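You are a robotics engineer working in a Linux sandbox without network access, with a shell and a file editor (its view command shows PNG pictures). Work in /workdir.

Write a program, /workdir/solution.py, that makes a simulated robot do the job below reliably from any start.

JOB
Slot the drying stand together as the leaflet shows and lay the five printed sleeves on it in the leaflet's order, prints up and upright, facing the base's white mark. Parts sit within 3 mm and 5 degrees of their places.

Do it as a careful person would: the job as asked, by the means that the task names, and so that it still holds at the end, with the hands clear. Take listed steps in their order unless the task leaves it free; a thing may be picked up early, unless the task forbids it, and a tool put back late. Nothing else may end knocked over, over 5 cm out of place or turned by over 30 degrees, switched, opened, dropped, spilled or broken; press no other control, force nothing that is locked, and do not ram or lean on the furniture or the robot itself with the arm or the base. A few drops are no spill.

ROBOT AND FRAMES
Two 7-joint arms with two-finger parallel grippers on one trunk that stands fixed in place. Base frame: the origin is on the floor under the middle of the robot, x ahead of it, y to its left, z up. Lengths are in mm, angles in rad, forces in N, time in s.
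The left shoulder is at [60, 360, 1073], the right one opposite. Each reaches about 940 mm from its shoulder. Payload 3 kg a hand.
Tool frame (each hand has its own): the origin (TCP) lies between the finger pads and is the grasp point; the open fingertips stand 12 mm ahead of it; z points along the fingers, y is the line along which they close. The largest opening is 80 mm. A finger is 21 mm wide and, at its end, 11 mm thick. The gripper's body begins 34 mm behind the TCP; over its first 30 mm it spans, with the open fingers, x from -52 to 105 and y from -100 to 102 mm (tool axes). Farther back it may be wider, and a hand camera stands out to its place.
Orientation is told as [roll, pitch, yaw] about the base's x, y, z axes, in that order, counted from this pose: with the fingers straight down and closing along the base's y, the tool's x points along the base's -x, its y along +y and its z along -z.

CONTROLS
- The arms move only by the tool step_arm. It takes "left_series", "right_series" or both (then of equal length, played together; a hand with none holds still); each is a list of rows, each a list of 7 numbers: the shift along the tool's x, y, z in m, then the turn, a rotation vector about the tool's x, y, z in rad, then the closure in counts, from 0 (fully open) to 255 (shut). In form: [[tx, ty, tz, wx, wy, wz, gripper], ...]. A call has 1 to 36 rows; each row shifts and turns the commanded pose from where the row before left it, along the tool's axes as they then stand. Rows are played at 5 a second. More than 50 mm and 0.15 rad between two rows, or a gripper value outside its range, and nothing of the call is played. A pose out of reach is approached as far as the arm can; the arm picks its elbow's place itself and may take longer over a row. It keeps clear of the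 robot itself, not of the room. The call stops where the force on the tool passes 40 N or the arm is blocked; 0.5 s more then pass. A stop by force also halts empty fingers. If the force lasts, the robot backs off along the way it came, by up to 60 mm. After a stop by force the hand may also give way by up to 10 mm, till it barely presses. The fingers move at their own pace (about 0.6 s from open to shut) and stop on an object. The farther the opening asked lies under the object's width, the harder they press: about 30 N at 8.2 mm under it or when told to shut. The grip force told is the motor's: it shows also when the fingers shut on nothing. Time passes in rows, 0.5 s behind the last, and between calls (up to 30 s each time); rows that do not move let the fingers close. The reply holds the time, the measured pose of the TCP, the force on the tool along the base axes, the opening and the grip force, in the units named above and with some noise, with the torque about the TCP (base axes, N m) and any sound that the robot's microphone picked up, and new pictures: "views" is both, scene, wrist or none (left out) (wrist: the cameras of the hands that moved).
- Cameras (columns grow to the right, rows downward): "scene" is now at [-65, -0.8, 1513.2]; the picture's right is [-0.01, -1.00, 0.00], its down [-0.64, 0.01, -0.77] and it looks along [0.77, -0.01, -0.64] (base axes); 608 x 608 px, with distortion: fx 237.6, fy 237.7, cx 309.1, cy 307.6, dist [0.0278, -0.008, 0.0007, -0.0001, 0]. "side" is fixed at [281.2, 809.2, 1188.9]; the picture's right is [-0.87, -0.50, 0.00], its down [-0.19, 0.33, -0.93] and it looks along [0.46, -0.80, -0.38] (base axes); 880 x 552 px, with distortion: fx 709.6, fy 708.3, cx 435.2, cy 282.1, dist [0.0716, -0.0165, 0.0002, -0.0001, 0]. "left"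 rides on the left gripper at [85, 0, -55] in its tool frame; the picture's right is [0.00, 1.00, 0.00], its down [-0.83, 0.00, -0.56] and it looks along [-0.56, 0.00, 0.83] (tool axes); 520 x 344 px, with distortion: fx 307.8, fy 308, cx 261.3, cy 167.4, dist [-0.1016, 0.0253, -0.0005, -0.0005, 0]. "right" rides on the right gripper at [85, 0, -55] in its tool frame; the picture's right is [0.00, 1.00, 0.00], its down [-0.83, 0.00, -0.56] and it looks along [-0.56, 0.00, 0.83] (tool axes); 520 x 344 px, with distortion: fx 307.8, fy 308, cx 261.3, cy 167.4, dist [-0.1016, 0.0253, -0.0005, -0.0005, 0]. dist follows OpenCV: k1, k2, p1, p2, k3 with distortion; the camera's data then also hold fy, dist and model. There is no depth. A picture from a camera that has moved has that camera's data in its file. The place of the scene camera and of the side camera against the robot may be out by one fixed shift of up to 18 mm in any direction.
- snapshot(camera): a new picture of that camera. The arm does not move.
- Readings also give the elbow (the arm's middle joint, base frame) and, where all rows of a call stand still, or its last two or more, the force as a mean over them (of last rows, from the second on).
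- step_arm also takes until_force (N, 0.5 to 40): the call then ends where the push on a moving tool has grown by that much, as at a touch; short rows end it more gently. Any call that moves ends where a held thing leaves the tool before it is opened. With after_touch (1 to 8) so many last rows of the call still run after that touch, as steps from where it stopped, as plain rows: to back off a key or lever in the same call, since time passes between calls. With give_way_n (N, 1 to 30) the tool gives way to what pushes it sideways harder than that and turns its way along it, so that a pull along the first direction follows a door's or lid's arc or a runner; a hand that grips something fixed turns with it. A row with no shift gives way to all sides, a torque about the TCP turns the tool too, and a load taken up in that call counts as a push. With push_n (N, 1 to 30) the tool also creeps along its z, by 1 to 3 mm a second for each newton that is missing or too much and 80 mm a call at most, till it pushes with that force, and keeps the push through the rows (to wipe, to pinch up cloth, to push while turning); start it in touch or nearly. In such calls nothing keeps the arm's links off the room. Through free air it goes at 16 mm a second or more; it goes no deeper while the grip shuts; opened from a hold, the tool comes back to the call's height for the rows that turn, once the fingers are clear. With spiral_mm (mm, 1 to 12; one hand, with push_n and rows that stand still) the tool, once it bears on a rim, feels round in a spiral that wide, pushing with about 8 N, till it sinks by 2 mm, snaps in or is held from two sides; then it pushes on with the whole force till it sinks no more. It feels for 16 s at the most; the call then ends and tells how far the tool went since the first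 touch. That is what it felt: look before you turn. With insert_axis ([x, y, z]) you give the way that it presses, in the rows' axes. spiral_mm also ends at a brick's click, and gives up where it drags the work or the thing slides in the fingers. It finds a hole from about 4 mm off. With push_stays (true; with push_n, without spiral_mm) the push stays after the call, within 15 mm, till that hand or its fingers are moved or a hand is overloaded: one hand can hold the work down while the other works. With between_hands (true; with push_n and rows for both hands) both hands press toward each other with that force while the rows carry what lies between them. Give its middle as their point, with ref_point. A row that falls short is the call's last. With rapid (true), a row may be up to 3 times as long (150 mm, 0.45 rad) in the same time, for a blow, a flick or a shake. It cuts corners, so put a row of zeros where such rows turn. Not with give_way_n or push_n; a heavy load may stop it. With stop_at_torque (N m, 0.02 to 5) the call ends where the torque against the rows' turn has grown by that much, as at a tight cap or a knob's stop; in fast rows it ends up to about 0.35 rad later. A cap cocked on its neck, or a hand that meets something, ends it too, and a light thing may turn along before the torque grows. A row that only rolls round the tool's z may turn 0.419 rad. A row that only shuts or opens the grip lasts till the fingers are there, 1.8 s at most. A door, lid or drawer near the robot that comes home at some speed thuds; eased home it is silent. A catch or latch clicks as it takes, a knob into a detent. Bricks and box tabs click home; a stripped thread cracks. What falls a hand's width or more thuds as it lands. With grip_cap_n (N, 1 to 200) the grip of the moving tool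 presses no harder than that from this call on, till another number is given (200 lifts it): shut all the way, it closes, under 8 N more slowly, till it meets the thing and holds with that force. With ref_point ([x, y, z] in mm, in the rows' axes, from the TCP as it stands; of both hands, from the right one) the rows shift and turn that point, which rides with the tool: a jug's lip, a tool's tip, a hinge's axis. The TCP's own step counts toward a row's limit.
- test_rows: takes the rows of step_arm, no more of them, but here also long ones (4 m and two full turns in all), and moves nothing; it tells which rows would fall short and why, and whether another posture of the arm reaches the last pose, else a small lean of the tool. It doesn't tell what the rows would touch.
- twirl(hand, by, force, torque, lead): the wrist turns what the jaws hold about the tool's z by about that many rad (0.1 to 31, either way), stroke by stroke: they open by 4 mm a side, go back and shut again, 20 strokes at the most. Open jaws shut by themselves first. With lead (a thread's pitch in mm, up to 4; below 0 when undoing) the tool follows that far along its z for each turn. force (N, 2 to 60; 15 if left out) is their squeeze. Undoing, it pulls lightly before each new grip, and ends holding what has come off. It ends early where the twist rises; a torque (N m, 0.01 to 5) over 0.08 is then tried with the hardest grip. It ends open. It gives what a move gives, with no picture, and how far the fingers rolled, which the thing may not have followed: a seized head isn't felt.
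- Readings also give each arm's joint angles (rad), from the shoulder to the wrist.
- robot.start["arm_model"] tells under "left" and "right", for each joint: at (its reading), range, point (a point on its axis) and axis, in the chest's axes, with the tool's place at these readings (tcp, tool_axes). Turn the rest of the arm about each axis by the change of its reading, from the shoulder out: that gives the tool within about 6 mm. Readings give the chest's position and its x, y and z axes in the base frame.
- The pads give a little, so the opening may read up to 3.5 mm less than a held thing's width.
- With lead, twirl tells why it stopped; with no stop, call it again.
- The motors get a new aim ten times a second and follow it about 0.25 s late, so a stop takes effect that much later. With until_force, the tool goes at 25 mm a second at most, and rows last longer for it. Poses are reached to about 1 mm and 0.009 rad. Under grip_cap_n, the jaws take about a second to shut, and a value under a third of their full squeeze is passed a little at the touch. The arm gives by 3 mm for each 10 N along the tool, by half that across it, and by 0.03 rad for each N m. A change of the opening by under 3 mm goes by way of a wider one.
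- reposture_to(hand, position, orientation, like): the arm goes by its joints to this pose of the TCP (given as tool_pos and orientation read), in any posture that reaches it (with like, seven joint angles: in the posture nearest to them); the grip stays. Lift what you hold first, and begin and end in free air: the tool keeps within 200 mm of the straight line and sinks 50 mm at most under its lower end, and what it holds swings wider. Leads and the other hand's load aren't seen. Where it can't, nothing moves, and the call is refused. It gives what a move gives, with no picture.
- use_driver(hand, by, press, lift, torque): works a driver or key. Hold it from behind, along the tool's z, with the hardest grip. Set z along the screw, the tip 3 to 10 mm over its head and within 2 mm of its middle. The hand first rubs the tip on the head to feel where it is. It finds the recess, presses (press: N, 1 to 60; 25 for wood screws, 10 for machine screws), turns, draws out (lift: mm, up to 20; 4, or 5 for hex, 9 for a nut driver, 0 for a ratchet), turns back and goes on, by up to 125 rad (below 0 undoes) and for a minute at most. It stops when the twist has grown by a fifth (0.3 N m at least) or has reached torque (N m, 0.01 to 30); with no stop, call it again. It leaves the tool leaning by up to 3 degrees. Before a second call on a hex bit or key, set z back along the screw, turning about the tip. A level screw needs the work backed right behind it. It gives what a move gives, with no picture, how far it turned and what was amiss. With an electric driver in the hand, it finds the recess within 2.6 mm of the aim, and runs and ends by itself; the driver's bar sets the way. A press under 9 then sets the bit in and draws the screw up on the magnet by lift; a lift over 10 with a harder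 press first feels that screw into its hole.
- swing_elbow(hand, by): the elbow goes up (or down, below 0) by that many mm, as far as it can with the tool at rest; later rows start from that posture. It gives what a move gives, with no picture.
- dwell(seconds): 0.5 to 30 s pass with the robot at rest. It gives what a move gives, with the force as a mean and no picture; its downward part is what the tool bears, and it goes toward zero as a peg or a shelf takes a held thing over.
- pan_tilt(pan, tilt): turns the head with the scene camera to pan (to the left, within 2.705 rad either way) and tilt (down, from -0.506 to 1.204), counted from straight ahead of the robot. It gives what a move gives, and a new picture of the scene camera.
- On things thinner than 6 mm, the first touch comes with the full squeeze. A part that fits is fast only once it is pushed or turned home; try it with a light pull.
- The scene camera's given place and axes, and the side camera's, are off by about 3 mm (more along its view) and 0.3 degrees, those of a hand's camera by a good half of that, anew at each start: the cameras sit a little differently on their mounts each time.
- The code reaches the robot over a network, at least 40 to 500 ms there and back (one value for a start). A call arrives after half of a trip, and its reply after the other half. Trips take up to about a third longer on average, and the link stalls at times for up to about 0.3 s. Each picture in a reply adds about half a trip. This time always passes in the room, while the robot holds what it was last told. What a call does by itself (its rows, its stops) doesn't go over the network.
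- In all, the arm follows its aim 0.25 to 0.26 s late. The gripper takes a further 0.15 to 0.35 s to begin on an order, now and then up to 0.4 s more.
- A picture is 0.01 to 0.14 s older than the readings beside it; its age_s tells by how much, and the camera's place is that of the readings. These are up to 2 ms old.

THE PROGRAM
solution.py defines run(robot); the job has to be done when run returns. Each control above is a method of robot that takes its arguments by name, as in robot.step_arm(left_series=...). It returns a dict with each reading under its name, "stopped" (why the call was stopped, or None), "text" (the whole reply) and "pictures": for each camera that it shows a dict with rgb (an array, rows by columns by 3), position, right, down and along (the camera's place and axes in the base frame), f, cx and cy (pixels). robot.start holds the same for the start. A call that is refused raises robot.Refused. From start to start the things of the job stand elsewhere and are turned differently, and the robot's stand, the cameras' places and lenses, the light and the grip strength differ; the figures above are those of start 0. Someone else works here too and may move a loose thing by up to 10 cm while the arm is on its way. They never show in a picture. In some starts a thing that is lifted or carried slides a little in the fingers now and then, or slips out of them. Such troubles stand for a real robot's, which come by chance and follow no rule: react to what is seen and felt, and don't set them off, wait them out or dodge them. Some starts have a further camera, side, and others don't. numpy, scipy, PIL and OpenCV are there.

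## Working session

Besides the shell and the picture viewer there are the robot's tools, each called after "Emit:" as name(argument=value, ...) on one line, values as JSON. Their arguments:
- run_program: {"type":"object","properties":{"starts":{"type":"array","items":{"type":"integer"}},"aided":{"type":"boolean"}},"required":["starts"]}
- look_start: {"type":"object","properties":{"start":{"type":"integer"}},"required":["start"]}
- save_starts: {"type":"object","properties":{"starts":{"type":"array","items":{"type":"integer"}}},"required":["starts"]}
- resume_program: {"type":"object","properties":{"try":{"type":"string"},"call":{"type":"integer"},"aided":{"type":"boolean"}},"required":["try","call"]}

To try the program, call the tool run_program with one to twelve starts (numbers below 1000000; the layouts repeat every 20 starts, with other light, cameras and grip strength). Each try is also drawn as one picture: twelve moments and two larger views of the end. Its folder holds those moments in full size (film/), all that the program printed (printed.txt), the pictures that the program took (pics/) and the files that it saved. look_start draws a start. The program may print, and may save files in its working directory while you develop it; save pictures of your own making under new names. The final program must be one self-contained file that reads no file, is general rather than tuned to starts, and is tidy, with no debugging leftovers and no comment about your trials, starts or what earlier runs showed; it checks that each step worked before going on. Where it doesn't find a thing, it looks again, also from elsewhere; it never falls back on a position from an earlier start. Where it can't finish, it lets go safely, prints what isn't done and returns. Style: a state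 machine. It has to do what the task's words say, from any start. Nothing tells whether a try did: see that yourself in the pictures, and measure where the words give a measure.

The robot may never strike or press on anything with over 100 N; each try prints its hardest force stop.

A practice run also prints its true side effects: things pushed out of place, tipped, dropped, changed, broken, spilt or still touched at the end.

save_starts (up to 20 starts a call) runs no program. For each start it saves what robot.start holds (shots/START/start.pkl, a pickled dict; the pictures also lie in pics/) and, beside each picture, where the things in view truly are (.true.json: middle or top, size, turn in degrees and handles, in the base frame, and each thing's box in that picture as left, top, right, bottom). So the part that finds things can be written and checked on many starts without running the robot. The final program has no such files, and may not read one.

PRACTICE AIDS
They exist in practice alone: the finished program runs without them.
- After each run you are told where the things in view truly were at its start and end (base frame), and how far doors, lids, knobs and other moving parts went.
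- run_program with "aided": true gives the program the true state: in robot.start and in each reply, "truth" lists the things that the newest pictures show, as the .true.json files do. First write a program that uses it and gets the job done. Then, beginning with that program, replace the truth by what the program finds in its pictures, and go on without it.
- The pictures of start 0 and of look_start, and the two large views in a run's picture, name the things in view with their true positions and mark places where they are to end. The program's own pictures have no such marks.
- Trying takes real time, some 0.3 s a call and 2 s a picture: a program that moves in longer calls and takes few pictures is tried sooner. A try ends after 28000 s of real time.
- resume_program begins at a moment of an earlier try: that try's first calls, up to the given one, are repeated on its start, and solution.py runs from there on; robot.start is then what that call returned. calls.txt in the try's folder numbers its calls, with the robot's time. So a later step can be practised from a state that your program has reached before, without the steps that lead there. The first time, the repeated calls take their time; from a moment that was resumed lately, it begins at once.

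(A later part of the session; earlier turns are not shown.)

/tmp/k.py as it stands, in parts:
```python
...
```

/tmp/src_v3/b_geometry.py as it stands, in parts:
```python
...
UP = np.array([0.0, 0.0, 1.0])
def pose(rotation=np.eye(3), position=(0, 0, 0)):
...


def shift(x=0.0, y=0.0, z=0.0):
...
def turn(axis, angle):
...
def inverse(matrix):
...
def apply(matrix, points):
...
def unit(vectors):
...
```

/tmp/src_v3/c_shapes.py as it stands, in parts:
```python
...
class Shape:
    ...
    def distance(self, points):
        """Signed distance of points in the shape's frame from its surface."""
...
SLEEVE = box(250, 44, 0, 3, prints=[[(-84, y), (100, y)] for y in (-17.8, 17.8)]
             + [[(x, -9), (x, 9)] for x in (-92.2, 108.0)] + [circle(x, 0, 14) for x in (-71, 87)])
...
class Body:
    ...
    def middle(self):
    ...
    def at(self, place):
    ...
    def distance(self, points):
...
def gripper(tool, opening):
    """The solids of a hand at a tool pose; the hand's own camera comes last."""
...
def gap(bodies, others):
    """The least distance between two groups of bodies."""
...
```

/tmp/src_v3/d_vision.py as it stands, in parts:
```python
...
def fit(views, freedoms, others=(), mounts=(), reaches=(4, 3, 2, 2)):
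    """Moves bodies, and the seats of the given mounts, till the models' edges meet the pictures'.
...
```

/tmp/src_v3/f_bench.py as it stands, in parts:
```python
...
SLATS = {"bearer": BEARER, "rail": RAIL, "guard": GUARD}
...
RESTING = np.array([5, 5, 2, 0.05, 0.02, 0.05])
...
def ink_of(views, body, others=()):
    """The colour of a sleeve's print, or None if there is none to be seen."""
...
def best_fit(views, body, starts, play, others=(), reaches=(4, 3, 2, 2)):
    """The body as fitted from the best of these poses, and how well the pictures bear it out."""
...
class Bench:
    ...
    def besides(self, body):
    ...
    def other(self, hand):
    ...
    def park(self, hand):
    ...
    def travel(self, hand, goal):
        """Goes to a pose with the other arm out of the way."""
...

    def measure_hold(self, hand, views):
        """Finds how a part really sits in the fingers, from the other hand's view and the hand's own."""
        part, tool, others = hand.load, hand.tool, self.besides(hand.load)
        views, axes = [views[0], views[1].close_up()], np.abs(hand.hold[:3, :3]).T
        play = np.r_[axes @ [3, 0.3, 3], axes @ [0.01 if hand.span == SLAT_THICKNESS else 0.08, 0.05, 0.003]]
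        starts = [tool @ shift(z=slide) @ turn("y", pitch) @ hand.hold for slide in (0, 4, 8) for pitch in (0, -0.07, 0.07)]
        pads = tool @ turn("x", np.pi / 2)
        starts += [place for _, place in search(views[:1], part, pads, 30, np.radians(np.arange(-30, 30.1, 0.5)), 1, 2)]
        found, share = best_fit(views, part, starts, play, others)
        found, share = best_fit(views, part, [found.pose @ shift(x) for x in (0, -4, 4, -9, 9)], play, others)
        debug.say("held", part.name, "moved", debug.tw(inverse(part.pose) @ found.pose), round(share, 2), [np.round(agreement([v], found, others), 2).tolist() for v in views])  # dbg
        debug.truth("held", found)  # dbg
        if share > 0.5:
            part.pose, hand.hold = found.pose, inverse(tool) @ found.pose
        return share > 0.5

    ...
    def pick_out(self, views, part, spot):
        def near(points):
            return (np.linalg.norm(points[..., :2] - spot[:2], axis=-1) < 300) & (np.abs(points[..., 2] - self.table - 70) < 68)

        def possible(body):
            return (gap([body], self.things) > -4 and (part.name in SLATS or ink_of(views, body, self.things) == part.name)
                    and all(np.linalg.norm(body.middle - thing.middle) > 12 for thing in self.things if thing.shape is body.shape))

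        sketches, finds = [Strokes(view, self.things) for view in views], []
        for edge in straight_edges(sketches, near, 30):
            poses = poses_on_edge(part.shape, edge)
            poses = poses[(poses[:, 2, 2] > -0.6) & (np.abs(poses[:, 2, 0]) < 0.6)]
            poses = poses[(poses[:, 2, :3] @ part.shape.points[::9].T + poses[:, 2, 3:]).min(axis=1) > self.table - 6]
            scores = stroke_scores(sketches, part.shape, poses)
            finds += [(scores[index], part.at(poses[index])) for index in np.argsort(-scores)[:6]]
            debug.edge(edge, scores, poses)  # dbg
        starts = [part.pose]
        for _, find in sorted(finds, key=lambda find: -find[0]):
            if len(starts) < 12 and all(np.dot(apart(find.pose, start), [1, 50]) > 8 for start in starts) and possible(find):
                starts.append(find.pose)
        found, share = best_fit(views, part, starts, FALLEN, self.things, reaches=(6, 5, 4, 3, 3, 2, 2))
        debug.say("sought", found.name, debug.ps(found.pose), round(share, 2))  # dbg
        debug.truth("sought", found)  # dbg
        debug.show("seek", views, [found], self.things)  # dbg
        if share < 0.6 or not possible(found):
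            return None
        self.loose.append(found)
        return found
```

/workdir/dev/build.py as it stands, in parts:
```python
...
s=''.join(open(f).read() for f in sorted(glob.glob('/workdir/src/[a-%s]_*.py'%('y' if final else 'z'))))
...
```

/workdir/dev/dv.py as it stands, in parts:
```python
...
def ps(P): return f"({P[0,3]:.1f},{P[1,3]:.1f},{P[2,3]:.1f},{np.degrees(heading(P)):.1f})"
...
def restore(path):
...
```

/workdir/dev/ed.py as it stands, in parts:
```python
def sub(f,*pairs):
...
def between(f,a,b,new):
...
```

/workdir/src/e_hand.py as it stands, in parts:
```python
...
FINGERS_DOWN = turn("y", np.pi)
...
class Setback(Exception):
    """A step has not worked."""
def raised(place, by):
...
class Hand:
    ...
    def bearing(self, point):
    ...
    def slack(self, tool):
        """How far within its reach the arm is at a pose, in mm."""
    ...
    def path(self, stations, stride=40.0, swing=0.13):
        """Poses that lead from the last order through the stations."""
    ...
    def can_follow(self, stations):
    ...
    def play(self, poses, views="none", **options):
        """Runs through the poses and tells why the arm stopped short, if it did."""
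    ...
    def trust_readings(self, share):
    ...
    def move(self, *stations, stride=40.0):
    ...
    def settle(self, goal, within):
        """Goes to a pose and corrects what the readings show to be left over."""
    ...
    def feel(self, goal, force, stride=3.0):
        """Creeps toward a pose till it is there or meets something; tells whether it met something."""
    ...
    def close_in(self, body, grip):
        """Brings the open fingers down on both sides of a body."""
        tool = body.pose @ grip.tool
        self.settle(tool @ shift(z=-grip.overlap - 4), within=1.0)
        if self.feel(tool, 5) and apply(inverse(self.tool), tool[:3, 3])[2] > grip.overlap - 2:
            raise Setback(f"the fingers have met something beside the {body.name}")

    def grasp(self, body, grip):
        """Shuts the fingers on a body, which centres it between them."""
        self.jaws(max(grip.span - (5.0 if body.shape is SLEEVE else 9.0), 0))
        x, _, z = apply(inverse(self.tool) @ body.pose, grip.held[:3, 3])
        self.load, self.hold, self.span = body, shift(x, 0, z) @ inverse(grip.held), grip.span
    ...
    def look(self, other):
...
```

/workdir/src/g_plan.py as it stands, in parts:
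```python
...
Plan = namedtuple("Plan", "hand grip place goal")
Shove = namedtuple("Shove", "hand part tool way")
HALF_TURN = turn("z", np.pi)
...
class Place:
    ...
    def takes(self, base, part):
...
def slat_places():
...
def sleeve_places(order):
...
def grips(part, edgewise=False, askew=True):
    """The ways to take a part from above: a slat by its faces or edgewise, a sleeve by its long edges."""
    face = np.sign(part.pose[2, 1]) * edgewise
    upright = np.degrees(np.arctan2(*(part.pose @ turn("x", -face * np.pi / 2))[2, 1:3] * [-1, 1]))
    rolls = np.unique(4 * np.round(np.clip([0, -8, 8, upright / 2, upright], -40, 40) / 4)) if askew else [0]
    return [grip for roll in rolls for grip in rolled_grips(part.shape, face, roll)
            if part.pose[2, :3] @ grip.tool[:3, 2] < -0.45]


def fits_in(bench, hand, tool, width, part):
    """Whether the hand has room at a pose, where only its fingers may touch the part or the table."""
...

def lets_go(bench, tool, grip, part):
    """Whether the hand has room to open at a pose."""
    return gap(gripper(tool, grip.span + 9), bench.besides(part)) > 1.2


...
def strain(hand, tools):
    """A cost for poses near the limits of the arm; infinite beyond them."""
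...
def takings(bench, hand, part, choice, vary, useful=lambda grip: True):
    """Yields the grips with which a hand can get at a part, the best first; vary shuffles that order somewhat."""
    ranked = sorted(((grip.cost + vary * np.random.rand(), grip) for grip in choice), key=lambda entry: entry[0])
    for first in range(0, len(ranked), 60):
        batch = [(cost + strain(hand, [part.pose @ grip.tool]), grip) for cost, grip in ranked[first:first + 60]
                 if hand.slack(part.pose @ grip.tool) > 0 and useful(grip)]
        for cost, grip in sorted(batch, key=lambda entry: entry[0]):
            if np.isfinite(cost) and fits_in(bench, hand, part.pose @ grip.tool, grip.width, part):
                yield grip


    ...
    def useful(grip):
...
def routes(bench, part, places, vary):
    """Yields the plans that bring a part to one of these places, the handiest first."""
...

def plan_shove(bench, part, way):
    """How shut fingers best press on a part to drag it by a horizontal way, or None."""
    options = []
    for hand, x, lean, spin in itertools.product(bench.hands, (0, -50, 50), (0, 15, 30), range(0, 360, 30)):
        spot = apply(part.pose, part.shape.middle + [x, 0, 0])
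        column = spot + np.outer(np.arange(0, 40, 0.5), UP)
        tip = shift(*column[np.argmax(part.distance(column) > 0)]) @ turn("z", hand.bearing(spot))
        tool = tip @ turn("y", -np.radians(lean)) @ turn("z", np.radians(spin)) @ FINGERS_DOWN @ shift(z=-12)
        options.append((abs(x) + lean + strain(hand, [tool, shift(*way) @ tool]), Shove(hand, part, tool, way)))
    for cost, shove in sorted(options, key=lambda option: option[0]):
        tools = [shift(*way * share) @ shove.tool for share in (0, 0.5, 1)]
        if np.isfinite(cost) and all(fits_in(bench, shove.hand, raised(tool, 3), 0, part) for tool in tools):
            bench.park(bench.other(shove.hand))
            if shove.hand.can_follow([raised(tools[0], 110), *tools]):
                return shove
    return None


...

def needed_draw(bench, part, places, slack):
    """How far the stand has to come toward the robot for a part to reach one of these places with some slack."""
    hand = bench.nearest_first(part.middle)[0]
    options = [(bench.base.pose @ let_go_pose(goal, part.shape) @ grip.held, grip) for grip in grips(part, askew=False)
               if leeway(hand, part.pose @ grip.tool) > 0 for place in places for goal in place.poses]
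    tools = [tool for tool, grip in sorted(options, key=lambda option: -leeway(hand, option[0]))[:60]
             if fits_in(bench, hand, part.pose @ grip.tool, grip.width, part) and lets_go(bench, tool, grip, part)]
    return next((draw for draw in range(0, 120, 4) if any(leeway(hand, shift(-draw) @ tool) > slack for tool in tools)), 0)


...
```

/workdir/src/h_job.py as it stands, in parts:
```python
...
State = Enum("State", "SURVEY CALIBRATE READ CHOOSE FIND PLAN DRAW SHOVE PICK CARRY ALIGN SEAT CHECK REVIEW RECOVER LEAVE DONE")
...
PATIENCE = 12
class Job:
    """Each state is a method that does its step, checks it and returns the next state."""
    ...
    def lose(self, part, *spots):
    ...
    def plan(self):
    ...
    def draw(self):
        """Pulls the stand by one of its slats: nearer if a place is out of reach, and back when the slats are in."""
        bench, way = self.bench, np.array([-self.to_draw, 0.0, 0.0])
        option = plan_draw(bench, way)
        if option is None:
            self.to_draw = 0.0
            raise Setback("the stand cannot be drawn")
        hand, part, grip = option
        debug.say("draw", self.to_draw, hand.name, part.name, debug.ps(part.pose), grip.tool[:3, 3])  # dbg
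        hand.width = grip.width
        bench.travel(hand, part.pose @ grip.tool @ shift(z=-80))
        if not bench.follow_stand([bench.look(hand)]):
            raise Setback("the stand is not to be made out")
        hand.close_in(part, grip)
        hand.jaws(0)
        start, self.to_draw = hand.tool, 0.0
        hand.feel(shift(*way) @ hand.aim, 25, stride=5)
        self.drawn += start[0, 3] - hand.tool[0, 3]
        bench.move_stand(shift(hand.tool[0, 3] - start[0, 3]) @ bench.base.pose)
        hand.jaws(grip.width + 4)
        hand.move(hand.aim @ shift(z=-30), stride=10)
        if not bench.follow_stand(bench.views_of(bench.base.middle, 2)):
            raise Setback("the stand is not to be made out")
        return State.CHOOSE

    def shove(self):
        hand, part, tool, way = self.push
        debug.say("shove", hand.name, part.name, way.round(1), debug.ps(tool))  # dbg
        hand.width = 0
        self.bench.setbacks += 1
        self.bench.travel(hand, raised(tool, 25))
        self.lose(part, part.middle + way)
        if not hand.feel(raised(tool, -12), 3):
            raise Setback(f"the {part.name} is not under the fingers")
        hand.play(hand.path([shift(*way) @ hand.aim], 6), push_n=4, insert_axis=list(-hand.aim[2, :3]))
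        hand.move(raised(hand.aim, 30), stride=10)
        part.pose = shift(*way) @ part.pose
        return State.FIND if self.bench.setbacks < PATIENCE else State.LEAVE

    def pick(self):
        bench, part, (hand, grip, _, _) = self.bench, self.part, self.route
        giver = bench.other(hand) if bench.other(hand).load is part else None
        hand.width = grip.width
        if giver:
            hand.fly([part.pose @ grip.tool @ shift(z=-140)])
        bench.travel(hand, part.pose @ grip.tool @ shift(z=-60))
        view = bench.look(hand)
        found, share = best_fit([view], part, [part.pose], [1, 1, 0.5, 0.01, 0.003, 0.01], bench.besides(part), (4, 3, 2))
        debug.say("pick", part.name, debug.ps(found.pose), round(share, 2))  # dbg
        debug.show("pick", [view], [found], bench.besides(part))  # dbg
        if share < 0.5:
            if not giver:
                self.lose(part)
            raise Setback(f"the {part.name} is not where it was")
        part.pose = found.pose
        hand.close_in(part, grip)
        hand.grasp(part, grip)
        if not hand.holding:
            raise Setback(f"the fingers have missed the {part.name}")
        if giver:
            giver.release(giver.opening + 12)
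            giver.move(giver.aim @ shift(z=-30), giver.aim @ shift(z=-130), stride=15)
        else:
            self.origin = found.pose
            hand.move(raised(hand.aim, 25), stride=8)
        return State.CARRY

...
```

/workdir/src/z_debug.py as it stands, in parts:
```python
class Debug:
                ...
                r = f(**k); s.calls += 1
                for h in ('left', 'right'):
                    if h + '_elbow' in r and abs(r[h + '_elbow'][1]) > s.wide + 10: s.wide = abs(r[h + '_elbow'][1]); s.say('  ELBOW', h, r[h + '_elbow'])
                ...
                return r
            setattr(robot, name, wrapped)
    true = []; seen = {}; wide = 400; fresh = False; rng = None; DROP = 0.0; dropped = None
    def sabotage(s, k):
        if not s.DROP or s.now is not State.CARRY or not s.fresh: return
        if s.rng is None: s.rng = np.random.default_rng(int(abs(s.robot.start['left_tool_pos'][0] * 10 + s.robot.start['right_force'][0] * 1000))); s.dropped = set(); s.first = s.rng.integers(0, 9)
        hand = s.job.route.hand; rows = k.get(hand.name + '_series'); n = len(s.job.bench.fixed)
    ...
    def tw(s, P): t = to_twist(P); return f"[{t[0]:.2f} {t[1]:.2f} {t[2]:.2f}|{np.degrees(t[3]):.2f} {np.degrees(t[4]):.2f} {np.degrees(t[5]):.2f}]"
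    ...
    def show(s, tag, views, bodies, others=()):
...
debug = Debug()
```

```bash
cd /workdir; python3 - <<'E'
import sys; sys.path.insert(0,'dev')
from ed import *
sub('f_bench.py','''            return (gap([body], self.things) > -4 and (part.name in SLATS or ink_of(views, body, self.things) == part.name)
                    and all(np.linalg.norm(body.middle - thing.middle) > 12 for thing in self.things if thing.shape is body.shape))
''','''            core = 0.6 * body.points + 0.4 * body.middle
            return (all(np.mean(thing.distance(core) < 1) < 0.15 for thing in self.things)
                    and (part.name in SLATS or ink_of(views, body, self.things) == part.name))
''','''        self.loose.append(found)
        return found
''','''        self.loose.append(found)
        for neighbour in self.loose[:-1]:
            if gap([neighbour], [found]) < 30:
                self.refit(views, neighbour, RESTING)
        return found
''','''    def measure_hold(''','''    def refit(self, views, part, play):
        """Brings the pose of a part that may have been nudged up to date; tells whether the views show it."""
        nudges = [(0, 0), (0, -2.5), (0, 2.5), (0, -5), (0, 5), (-5, 0), (5, 0)]
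        found, share = best_fit(views, part, [part.pose @ shift(*nudge) for nudge in nudges], play, self.besides(part))
        debug.say("refit", part.name, debug.tw(inverse(part.pose) @ found.pose), round(share, 2))  # dbg
        if share > 0.5:
            part.pose = found.pose
        return share > 0.5

    def measure_hold(''')
between('h_job.py','        view = bench.look(hand)\n','        hand.close_in(part, grip)\n        hand.grasp','''        view = bench.look(hand)
        debug.show("pick", [view], [part], bench.besides(part))  # dbg
        if not bench.refit([view], part, [1, 1, 0.5, 0.01, 0.003, 0.01]):
            if not giver:
                self.lose(part)
            raise Setback(f"the {part.name} is not where it was")
        self.origin = self.origin if giver else part.pose
''')
sub('h_job.py','''            self.origin = found.pose
''','')
sub('e_hand.py','''            raise Setback(f"the fingers have met something beside the {body.name}")
''','''            raise Setback(f"the fingers have met something beside the {body.name}")
        aside = apply(inverse(self.tool), tool[:3, 3])[1]
        if abs(aside) > 1.2:
            self.trust_readings(1.0)
            self.move(self.aim @ shift(y=aside))
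''')
sub('g_plan.py','''Shove = namedtuple("Shove", "hand part tool way")''','''# A shove: shut fingers at the tool pose move the part by a way, pressing on top of it or pushing from behind.
Shove = namedtuple("Shove", "hand part tool way on_top")''',
'''def lets_go(''','''def may_fit(bench, part, choice):
    """A quick test of many grips at once, on a few points of the hand; it rules out most that do not fit."""
    solids = gripper(np.eye(4), 0)
    probes = np.vstack([solid.points[::11] for solid in solids])
    sides = np.concatenate([np.sign(solid.middle[1].round()) * np.ones(len(solid.points[::11])) for solid in solids])
    points = np.array([apply(part.pose @ grip.tool, probes + np.outer(sides, [0, grip.width / 2, 0])) for grip in choice])
    clearance = [points[..., 2] - bench.table + np.where(sides, 2, -22)]
    clearance += [thing.distance(points) for thing in bench.besides(part) if thing.distance(part.middle) < 200]
    return np.min(clearance, axis=(0, 2)) > 0


def lets_go(''',
'''        batch = [(cost + strain(hand, [part.pose @ grip.tool]), grip) for cost, grip in ranked[first:first + 60]
                 if hand.slack(part.pose @ grip.tool) > 0 and useful(grip)]
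''','''        batch = ranked[first:first + 60]
        batch = [(cost + strain(hand, [part.pose @ grip.tool]), grip)
                 for cost, grip in itertools.compress(batch, may_fit(bench, part, [grip for _, grip in batch]))
                 if hand.slack(part.pose @ grip.tool) > 0 and useful(grip)]
''')
between('g_plan.py','def plan_shove(','def needed_draw(','''def shove_spots(part, way):
    """Yields where the fingertips can bear on a part: a cost, the spot, and whether it is on top of the part."""
    frame = shift(*part.middle) @ turn("z", np.arctan2(way[1], way[0]))
    points = apply(inverse(frame), part.points)
    if part.shape is not SLEEVE:
        for aside, depth in itertools.product((0, -8, 8, -16, 16), (18, 7)):
            lane = points[np.abs(points[:, 1] - aside) < 8]
            if len(lane):
                level = max(lane[lane[:, 0] < lane[:, 0].min() + 30, 2].max() - depth, lane[:, 2].min() + 2.5)
                behind = np.min(lane[:, 0] - 0.5 * np.maximum(lane[:, 2] - level, 0)) - 17
                yield abs(aside) - depth, apply(frame, [behind, aside, level]), False
    if abs(part.pose[2, 2 if part.shape is SLEEVE else 1]) > 0.8:
        for x in (0, -50, 50):
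            column = apply(part.pose, part.shape.middle + [x, 0, 0]) + np.outer(np.arange(0, 40, 0.5), UP)
            yield 20 + abs(x), column[np.argmax(part.distance(column) > 0)], True


def plan_shove(bench, part, way):
    """How shut fingers best move a part by a horizontal way, or None."""
    options, forward = [], np.arctan2(way[1], way[0])
    for (cost, spot, on_top), hand, lean, spin in itertools.product(
            shove_spots(part, way), bench.hands, (0, 15, 30), np.radians(range(0, 360, 45))):
        leaning = turn("z", hand.bearing(spot)) @ turn("y", -np.radians(lean)) @ turn("z", -hand.bearing(spot))
        tool = shift(*spot) @ leaning @ turn("z", forward + spin) @ FINGERS_DOWN @ shift(z=-12)
        stroke = way if on_top else way + 8 * unit(way)
        options.append((cost + lean + strain(hand, [tool, shift(*stroke) @ tool]), Shove(hand, part, tool, stroke, on_top)))
    for cost, shove in sorted(options, key=lambda option: option[0]):
        tools = [shift(*shove.way * share) @ shove.tool for share in (0, 0.25, 0.5, 0.75, 1)]
        if np.isfinite(cost) and all(fits_in(bench, shove.hand, raised(tool, 3 * shove.on_top), 0, part) for tool in tools):
            bench.park(bench.other(shove.hand))
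            if shove.hand.can_follow([raised(tools[0], 110), tools[0], tools[-1]]):
                return shove
    return None


def plan_clearing(bench, part, places, vary):
    """A shove that brings a part to where a hand can take it, or first gets another part out of its way.

    If no shove is sure to do that, one is made that at least changes how the part lies.
    """
    start, along, doubtful = part.pose, unit(part.pose[:3, 0] * [1, 1, 0]), []
    ways = [length * way for way in (along, -along, np.cross(along, UP), -np.cross(along, UP)) for length in (30, 50, 70, 95)]
    for way in sorted(ways, key=lambda way: np.linalg.norm(way) + 0.3 * way[0] + vary * np.random.rand()):
        swept = [part.at(shift(*way * share + 1.5 * UP) @ start) for share in (0.33, 0.67, 1)]
        struck = [thing for thing in bench.besides(part) if gap(swept, [thing]) < min(gap([part], [thing]), 0) - 0.8]
        toward_edge = swept[-1].middle[0] < min(part.middle[0] - 10, bench.base.middle[0] - 100)
        if toward_edge or any(thing not in bench.loose or thing.shape is not SLEEVE for thing in struck):
            continue
        # The part is tried out at its new place, with what lies in its way moved along.
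        for body in [part] + struck:
            body.pose = shift(*way) @ body.pose
        works = next(routes(bench, part, places, 0), None)
        for body in [part] + struck:
            body.pose = shift(*-way) @ body.pose
        foremost = max([part] + struck, key=lambda body: body.middle @ way)
        shove = works and plan_shove(bench, foremost, way)
        if shove:
            return shove
        doubtful += [] if works else [(foremost, way)]
    return next(filter(None, (plan_shove(bench, body, way) for body, way in doubtful)), None)


''')
between('h_job.py','    def shove(self):','    def pick(self):','''    def shove(self):
        hand, part, tool, way, on_top = self.push
        debug.say("shove", hand.name, part.name, way.round(1), debug.ps(tool), on_top)  # dbg
        hand.width = 0
        self.bench.setbacks += 1
        self.bench.travel(hand, raised(tool, 35))
        self.lose(part, part.middle + way)
        hand.settle(raised(tool, 25), within=1.5)
        if on_top:
            if not hand.feel(raised(tool, -12), 3):
                raise Setback(f"the {part.name} is not under the fingers")
            hand.play(hand.path([shift(*way) @ hand.aim], 6), push_n=4, insert_axis=list(-hand.aim[2, :3]))
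        else:
            if hand.feel(tool, 3):
                hand.move(raised(hand.aim, 1.5))
            hand.feel(shift(*way) @ hand.aim, 4, stride=5)
            hand.move(shift(*-4 * unit(way)) @ hand.aim)
        hand.move(raised(hand.aim, 35), stride=10)
        part.pose = shift(*way) @ part.pose
        return State.FIND if self.bench.setbacks < PATIENCE else State.LEAVE

''')
E
cat > dev/pl.py <<'E'
import sys,time; sys.path.insert(0,'dev')
from dv import *
np.set_printoptions(legacy='1.25')
for f in sys.argv[1:]:
    b,views,part,D=restore(f); t0=time.time(); print(f,part.name)
    job=Job(b.robot); job.bench=b; job.places=slat_places()+sleeve_places('blue red purple green orange'.split())
    for pl in job.places:
        pl.part=next((p for p in b.fixed if pl.takes(b.base,p)),None)
    for h in b.hands: h.load=None
    say=debug.say; debug.say=lambda *a:None if 'best_fit' in a[0] else say(*a)
    job.part=b.pick_out(views,part,D['spot']); print(f'   {time.time()-t0:.0f}s')
    for _ in range(3):
        if not job.part: break
        try: st=job.plan()
        except Setback as e: print(e); break
        print('  ',st,f'{time.time()-t0:.0f}s')
        if st is not State.SHOVE: break
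        p=job.push; print('   shove',p.hand.name,p.way.round(),debug.ps(p.tool),p.on_top); p.part.pose=shift(*p.way)@p.part.pose
    debug.say=say
E
python3 dev/pl.py runs/018_start23/d0174_seek.pkl runs/015_start23/d0237_seek.pkl
```

```text
runs/018_start23/d0174_seek.pkl rail
   sought rail (619.0,293.1,757.0|-0.3,40.2) 0.89
   truth sought toothed rail [619.0, 311.0, 778.0] 0.0 39 mine [619.  311.  778.2] (619.0,293.1,757.0|-0.3,40.2)
   refit guard [-0.10 3.95 -0.03|-1.34 0.00 0.02] 0.77
   20s
   State.SHOVE 30s
   shove left [-58.   0.  -0.] (779.8,310.3,788.7|89.7,180.0) False
   plan rail left  grip [-82.3   0.   55. ] [[-1.0, 0.0, -0.0], [0.0, 0.64, -0.77]] 28 slack [116, 225]
   State.PICK 31s
runs/015_start23/d0237_seek.pkl guard
   sought guard (600.2,99.3,807.6|179.4,90.0) 0.89
   truth sought side guard [599.0, 71.0, 807.0] -1.0 90 mine [599.9  71.3 807.6] (600.2,99.3,807.6|179.4,90.0)
   29s
   State.SHOVE 49s
   shove left [ 0. 30. -0.] (599.9,71.3,824.6|134.4,180.0) True
   plan guard left pass grip [48.  -4.5 28. ] [[1.0, 0.0, -0.0], [-0.0, 1.0, -0.0]] 65 slack [237, 235]
   State.PICK 50s
```

```bash
cd /workdir; python3 - <<'E'
import sys; sys.path.insert(0,'dev')
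from ed import *
sub('g_plan.py','upright / 2, upright], -40, 40)','upright / 2, upright], -24, 24)',
'''def may_fit(''','''def takes_hold(bench, hand, part, grip):
    """Whether the hand has room for a grip and the fingers can shut with nothing else between them."""
    tool, others = part.pose @ grip.tool, bench.besides(part)
    righted = part.at(raised(tool @ inverse(grip.held), 10))
    return (fits_in(bench, hand, tool, grip.width, part) and gap(gripper(tool, grip.span)[:2], others) > 0
            and (np.allclose(grip.tool, grip.held) or gap([righted], others) > -1))


def may_fit(''',
'''            if np.isfinite(cost) and fits_in(bench, hand, part.pose @ grip.tool, grip.width, part):
                yield grip''','''            if np.isfinite(cost) and takes_hold(bench, hand, part, grip):
                yield grip''',
'''             if fits_in(bench, hand, part.pose @ grip.tool, grip.width, part) and lets_go''','''             if takes_hold(bench, hand, part, grip) and lets_go''')
sub('z_debug.py','DROP = 0.0','DROP = 0.6','s.first = s.rng.integers(0, 9)','s.first = s.rng.integers(0, 4)')
E
python3 dev/pl.py runs/018_start23/d0174_seek.pkl; python3 dev/build.py
```

```text
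runs/018_start23/d0174_seek.pkl rail
   sought rail (619.0,293.1,757.0|-0.3,40.2) 0.89
   truth sought toothed rail [619.0, 311.0, 778.0] 0.0 39 mine [619.  311.  778.2] (619.0,293.1,757.0|-0.3,40.2)
   refit guard [-0.10 3.95 -0.03|-1.34 0.00 0.02] 0.77
   18s
   State.SHOVE 23s
   shove left [-78.   0.  -0.] (779.8,310.3,788.7|89.7,180.0) False
   plan rail left  grip [-82.3   0.   45. ] [[-1.0, 0.0, -0.0], [0.0, 0.14, -0.99]] 18 slack [110, 225]
   State.PICK 23s
1898 lines
```

Emit:
run_program(starts=[41,42,43,44], aided=true)

```text
start 41: the program ran to its end; ended at 2335 s after 956 calls; force stops 0; side effects: none; picture: runs/019_start41/film.png
truly, at the start (base frame, mm): stand base middle [459.0, 39.0, 753.0], turned -91.0 degrees; cross bearer middle [462.0, 324.0, 772.0], turned 0.0 degrees; cross bearer middle [462.0, 288.0, 772.0], turned 0.0 degrees; cross bearer middle [462.0, 252.0, 772.0], turned 0.0 degrees; toothed rail middle [462.0, 396.0, 776.0], turned 0.0 degrees; side guard middle [462.0, 468.0, 776.0], turned 0.0 degrees; toothed rail middle [462.0, 360.0, 776.0], turned 0.0 degrees; side guard middle [462.0, 432.0, 776.0], turned 0.0 degrees; orange printed sleeve middle [528.0, -264.0, 759.0], turned -90.0 degrees; green printed sleeve middle [324.0, -263.0, 759.0], turned -90.0 degrees; purple printed sleeve middle [596.0, -264.0, 759.0], turned -90.0 degrees; red printed sleeve middle [460.0, -264.0, 759.0], turned -90.0 degrees; blue printed sleeve middle [392.0, -263.0, 759.0], turned -90.0 degrees; slat board middle [462.0, 360.0, 749.0], turned -90.0 degrees; sleeve board middle [460.0, -264.0, 749.0], turned -90.0 degrees; leaflet middle [798.0, 74.0, 873.0], turned -92.0 degrees
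truly, at the end (base frame, mm): stand base middle [458.0, 38.0, 753.0], turned -91.0 degrees; cross bearer middle [358.0, 41.0, 779.0], turned -91.0 degrees; cross bearer middle [458.0, 38.0, 779.0], turned -91.0 degrees; cross bearer middle [558.0, 35.0, 779.0], turned -91.0 degrees; toothed rail middle [457.0, -32.0, 803.0], turned -1.0 degrees; side guard middle [456.0, -95.0, 803.0], turned -1.0 degrees; toothed rail middle [460.0, 108.0, 803.0], turned -1.0 degrees; side guard middle [462.0, 171.0, 803.0], turned -1.0 degrees; orange printed sleeve middle [362.0, 40.0, 821.0], turned -91.0 degrees; green printed sleeve middle [412.0, 38.0, 821.0], turned -91.0 degrees; purple printed sleeve middle [462.0, 37.0, 821.0], turned -91.0 degrees; red printed sleeve middle [512.0, 36.0, 821.0], turned -91.0 degrees; blue printed sleeve middle [562.0, 35.0, 821.0], turned -91.0 degrees; slat board middle [462.0, 360.0, 749.0], turned -90.0 degrees; sleeve board middle [460.0, -264.0, 749.0], turned -90.0 degrees
carry: the rail has left the fingers
carry: the rail has left the fingers
carry: the guard has left the fingers
pick: the fingers have met something beside the guard
pick: the fingers have met something beside the guard
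pick: the fingers have met something beside the guard
carry: the guard has left the fingers
carry: the blue has left the fingers
carry: the red has left the fingers
shove: the left arm has not arrived: None
carry: the purple has left the fingers
carry: the orange has left the fingers
all done

start 42: the program ran to its end; ended at 475 s after 211 calls; force stops 0; side effects: dr rail1 is still touched; picture: runs/019_start42/film.png
truly, at the start (base frame, mm): stand base middle [503.0, 105.0, 753.0], turned -90.0 degrees; cross bearer middle [522.0, 373.0, 772.0], turned -2.0 degrees; cross bearer middle [521.0, 337.0, 772.0], turned -2.0 degrees; cross bearer middle [519.0, 301.0, 772.0], turned -2.0 degrees; toothed rail middle [525.0, 445.0, 776.0], turned -2.0 degrees; side guard middle [527.0, 517.0, 776.0], turned -2.0 degrees; toothed rail middle [523.0, 409.0, 776.0], turned -2.0 degrees; side guard middle [526.0, 481.0, 776.0], turned -2.0 degrees; orange printed sleeve middle [600.0, -211.0, 759.0], turned -95.0 degrees; green printed sleeve middle [397.0, -193.0, 759.0], turned -95.0 degrees; purple printed sleeve middle [668.0, -217.0, 759.0], turned -95.0 degrees; red printed sleeve middle [532.0, -205.0, 759.0], turned -95.0 degrees; blue printed sleeve middle [465.0, -199.0, 759.0], turned -95.0 degrees; slat board middle [523.0, 409.0, 749.0], turned -92.0 degrees; sleeve board middle [532.0, -205.0, 749.0], turned -95.0 degrees; leaflet middle [840.0, 79.0, 873.0], turned -88.0 degrees
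truly, at the end (base frame, mm): stand base middle [502.0, 105.0, 753.0], turned -90.0 degrees; cross bearer middle [402.0, 105.0, 779.0], turned -90.0 degrees; cross bearer middle [502.0, 105.0, 779.0], turned -90.0 degrees; cross bearer middle [602.0, 105.0, 779.0], turned -90.0 degrees; toothed rail middle [525.0, 445.0, 776.0], turned -2.0 degrees; side guard middle [527.0, 517.0, 776.0], turned -2.0 degrees; toothed rail middle [503.0, 104.0, 940.0], turned 0.0 degrees; side guard middle [526.0, 481.0, 776.0], turned -2.0 degrees; orange printed sleeve middle [600.0, -211.0, 759.0], turned -95.0 degrees; green printed sleeve middle [397.0, -193.0, 759.0], turned -95.0 degrees; purple printed sleeve middle [668.0, -217.0, 759.0], turned -95.0 degrees; red printed sleeve middle [532.0, -205.0, 759.0], turned -95.0 degrees; blue printed sleeve middle [465.0, -199.0, 759.0], turned -95.0 degrees; slat board middle [523.0, 409.0, 749.0], turned -92.0 degrees; sleeve board middle [532.0, -205.0, 749.0], turned -95.0 degrees; leaflet middle [840.0, 79.0, 873.0], turned -88.0 degrees
carry: the rail has left the fingers
carry: the left arm has not arrived: None
recover: the left arm has not arrived: None
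recover: the left arm has not arrived: None
recover: the left arm has not arrived: None
recover: the left arm has not arrived: None
recover: the left arm has not arrived: None
recover: the left arm has not arrived: None
recover: the left arm has not arrived: None
recover: the left arm has not arrived: None
recover: the left arm has not arrived: None
recover: the left arm has not arrived: None
leave: the left arm has not arrived: None
not done: rail, rail, guard, guard, blue, red, purple, green, orange

start 43: the program ran to its end; ended at 1635 s after 716 calls; force stops 0; side effects: none; picture: runs/019_start43/film.png
truly, at the start (base frame, mm): stand base middle [598.0, -50.0, 753.0], turned -91.0 degrees; cross bearer middle [621.0, 224.0, 772.0], turned 0.0 degrees; cross bearer middle [621.0, 188.0, 772.0], turned 0.0 degrees; cross bearer middle [620.0, 152.0, 772.0], turned 0.0 degrees; toothed rail middle [621.0, 296.0, 776.0], turned 0.0 degrees; side guard middle [621.0, 368.0, 776.0], turned 0.0 degrees; toothed rail middle [621.0, 260.0, 776.0], turned 0.0 degrees; side guard middle [621.0, 332.0, 776.0], turned 0.0 degrees; orange printed sleeve middle [682.0, -378.0, 759.0], turned -87.0 degrees; green printed sleeve middle [478.0, -390.0, 759.0], turned -87.0 degrees; purple printed sleeve middle [750.0, -374.0, 759.0], turned -87.0 degrees; red printed sleeve middle [614.0, -382.0, 759.0], turned -87.0 degrees; blue printed sleeve middle [546.0, -386.0, 759.0], turned -87.0 degrees; slat board middle [621.0, 260.0, 749.0], turned -90.0 degrees; sleeve board middle [614.0, -382.0, 749.0], turned -87.0 degrees
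truly, at the end (base frame, mm): stand base middle [598.0, -50.0, 753.0], turned -91.0 degrees; cross bearer middle [498.0, -49.0, 779.0], turned -91.0 degrees; cross bearer middle [598.0, -51.0, 779.0], turned 89.0 degrees; cross bearer middle [698.0, -52.0, 779.0], turned -91.0 degrees; toothed rail middle [599.0, 20.0, 803.0], turned -1.0 degrees; side guard middle [600.0, 83.0, 803.0], turned 179.0 degrees; toothed rail middle [596.0, -120.0, 803.0], turned -1.0 degrees; side guard middle [596.0, -183.0, 803.0], turned -1.0 degrees; orange printed sleeve middle [501.0, -48.0, 821.0], turned -91.0 degrees; green printed sleeve middle [551.0, -50.0, 821.0], turned -91.0 degrees; purple printed sleeve middle [601.0, -51.0, 821.0], turned -91.0 degrees; red printed sleeve middle [651.0, -51.0, 821.0], turned -91.0 degrees; blue printed sleeve middle [701.0, -52.0, 821.0], turned -91.0 degrees; sleeve board middle [614.0, -382.0, 749.0], turned -87.0 degrees
carry: the bearer has left the fingers
carry: the bearer has left the fingers
pick: the fingers have met something beside the bearer
pick: the fingers have met something beside the bearer
pick: the fingers have met something beside the bearer
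carry: the bearer has left the fingers
carry: the guard has left the fingers
pick: the guard has left the fingers
carry: the guard has left the fingers
carry: the blue has left the fingers
carry: the green has left the fingers
carry: the orange has left the fingers
all done

start 44: the program ran to its end; ended at 1840 s after 680 calls; force stops 0; side effects: none; picture: runs/019_start44/film.png
truly, at the start (base frame, mm): stand base middle [671.0, 104.0, 753.0], turned -88.0 degrees; cross bearer middle [676.0, 369.0, 772.0], turned 0.0 degrees; cross bearer middle [677.0, 333.0, 772.0], turned 0.0 degrees; cross bearer middle [677.0, 297.0, 772.0], turned 0.0 degrees; toothed rail middle [676.0, 441.0, 776.0], turned 0.0 degrees; side guard middle [675.0, 513.0, 776.0], turned 0.0 degrees; toothed rail middle [676.0, 405.0, 776.0], turned 0.0 degrees; side guard middle [676.0, 477.0, 776.0], turned 0.0 degrees; orange printed sleeve middle [725.0, -235.0, 759.0], turned -90.0 degrees; green printed sleeve middle [521.0, -235.0, 759.0], turned -90.0 degrees; purple printed sleeve middle [793.0, -235.0, 759.0], turned -90.0 degrees; red printed sleeve middle [657.0, -235.0, 759.0], turned -90.0 degrees; blue printed sleeve middle [589.0, -235.0, 759.0], turned -90.0 degrees; sleeve board middle [657.0, -235.0, 749.0], turned -90.0 degrees; slat board middle [676.0, 405.0, 749.0], turned -90.0 degrees
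truly, at the end (base frame, mm): stand base middle [671.0, 104.0, 753.0], turned -88.0 degrees; cross bearer middle [571.0, 100.0, 779.0], turned -88.0 degrees; cross bearer middle [671.0, 104.0, 779.0], turned -88.0 degrees; cross bearer middle [771.0, 108.0, 779.0], turned -88.0 degrees; toothed rail middle [668.0, 174.0, 803.0], turned 2.0 degrees; side guard middle [666.0, 237.0, 803.0], turned 2.0 degrees; toothed rail middle [674.0, 34.0, 803.0], turned 2.0 degrees; side guard middle [676.0, -29.0, 803.0], turned 2.0 degrees; orange printed sleeve middle [575.0, 98.0, 821.0], turned -88.0 degrees; green printed sleeve middle [624.0, 101.0, 821.0], turned -88.0 degrees; purple printed sleeve middle [674.0, 105.0, 821.0], turned -88.0 degrees; red printed sleeve middle [724.0, 105.0, 821.0], turned -88.0 degrees; blue printed sleeve middle [774.0, 107.0, 821.0], turned -88.0 degrees
carry: the bearer has left the fingers
carry: the bearer has left the fingers
carry: the bearer has left the fingers
carry: the guard has left the fingers
carry: the blue has left the fingers
carry: the red has left the fingers
carry: the purple has left the fingers
carry: the purple has left the fingers
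carry: the green has left the fingers
carry: the orange has left the fingers
all done
```

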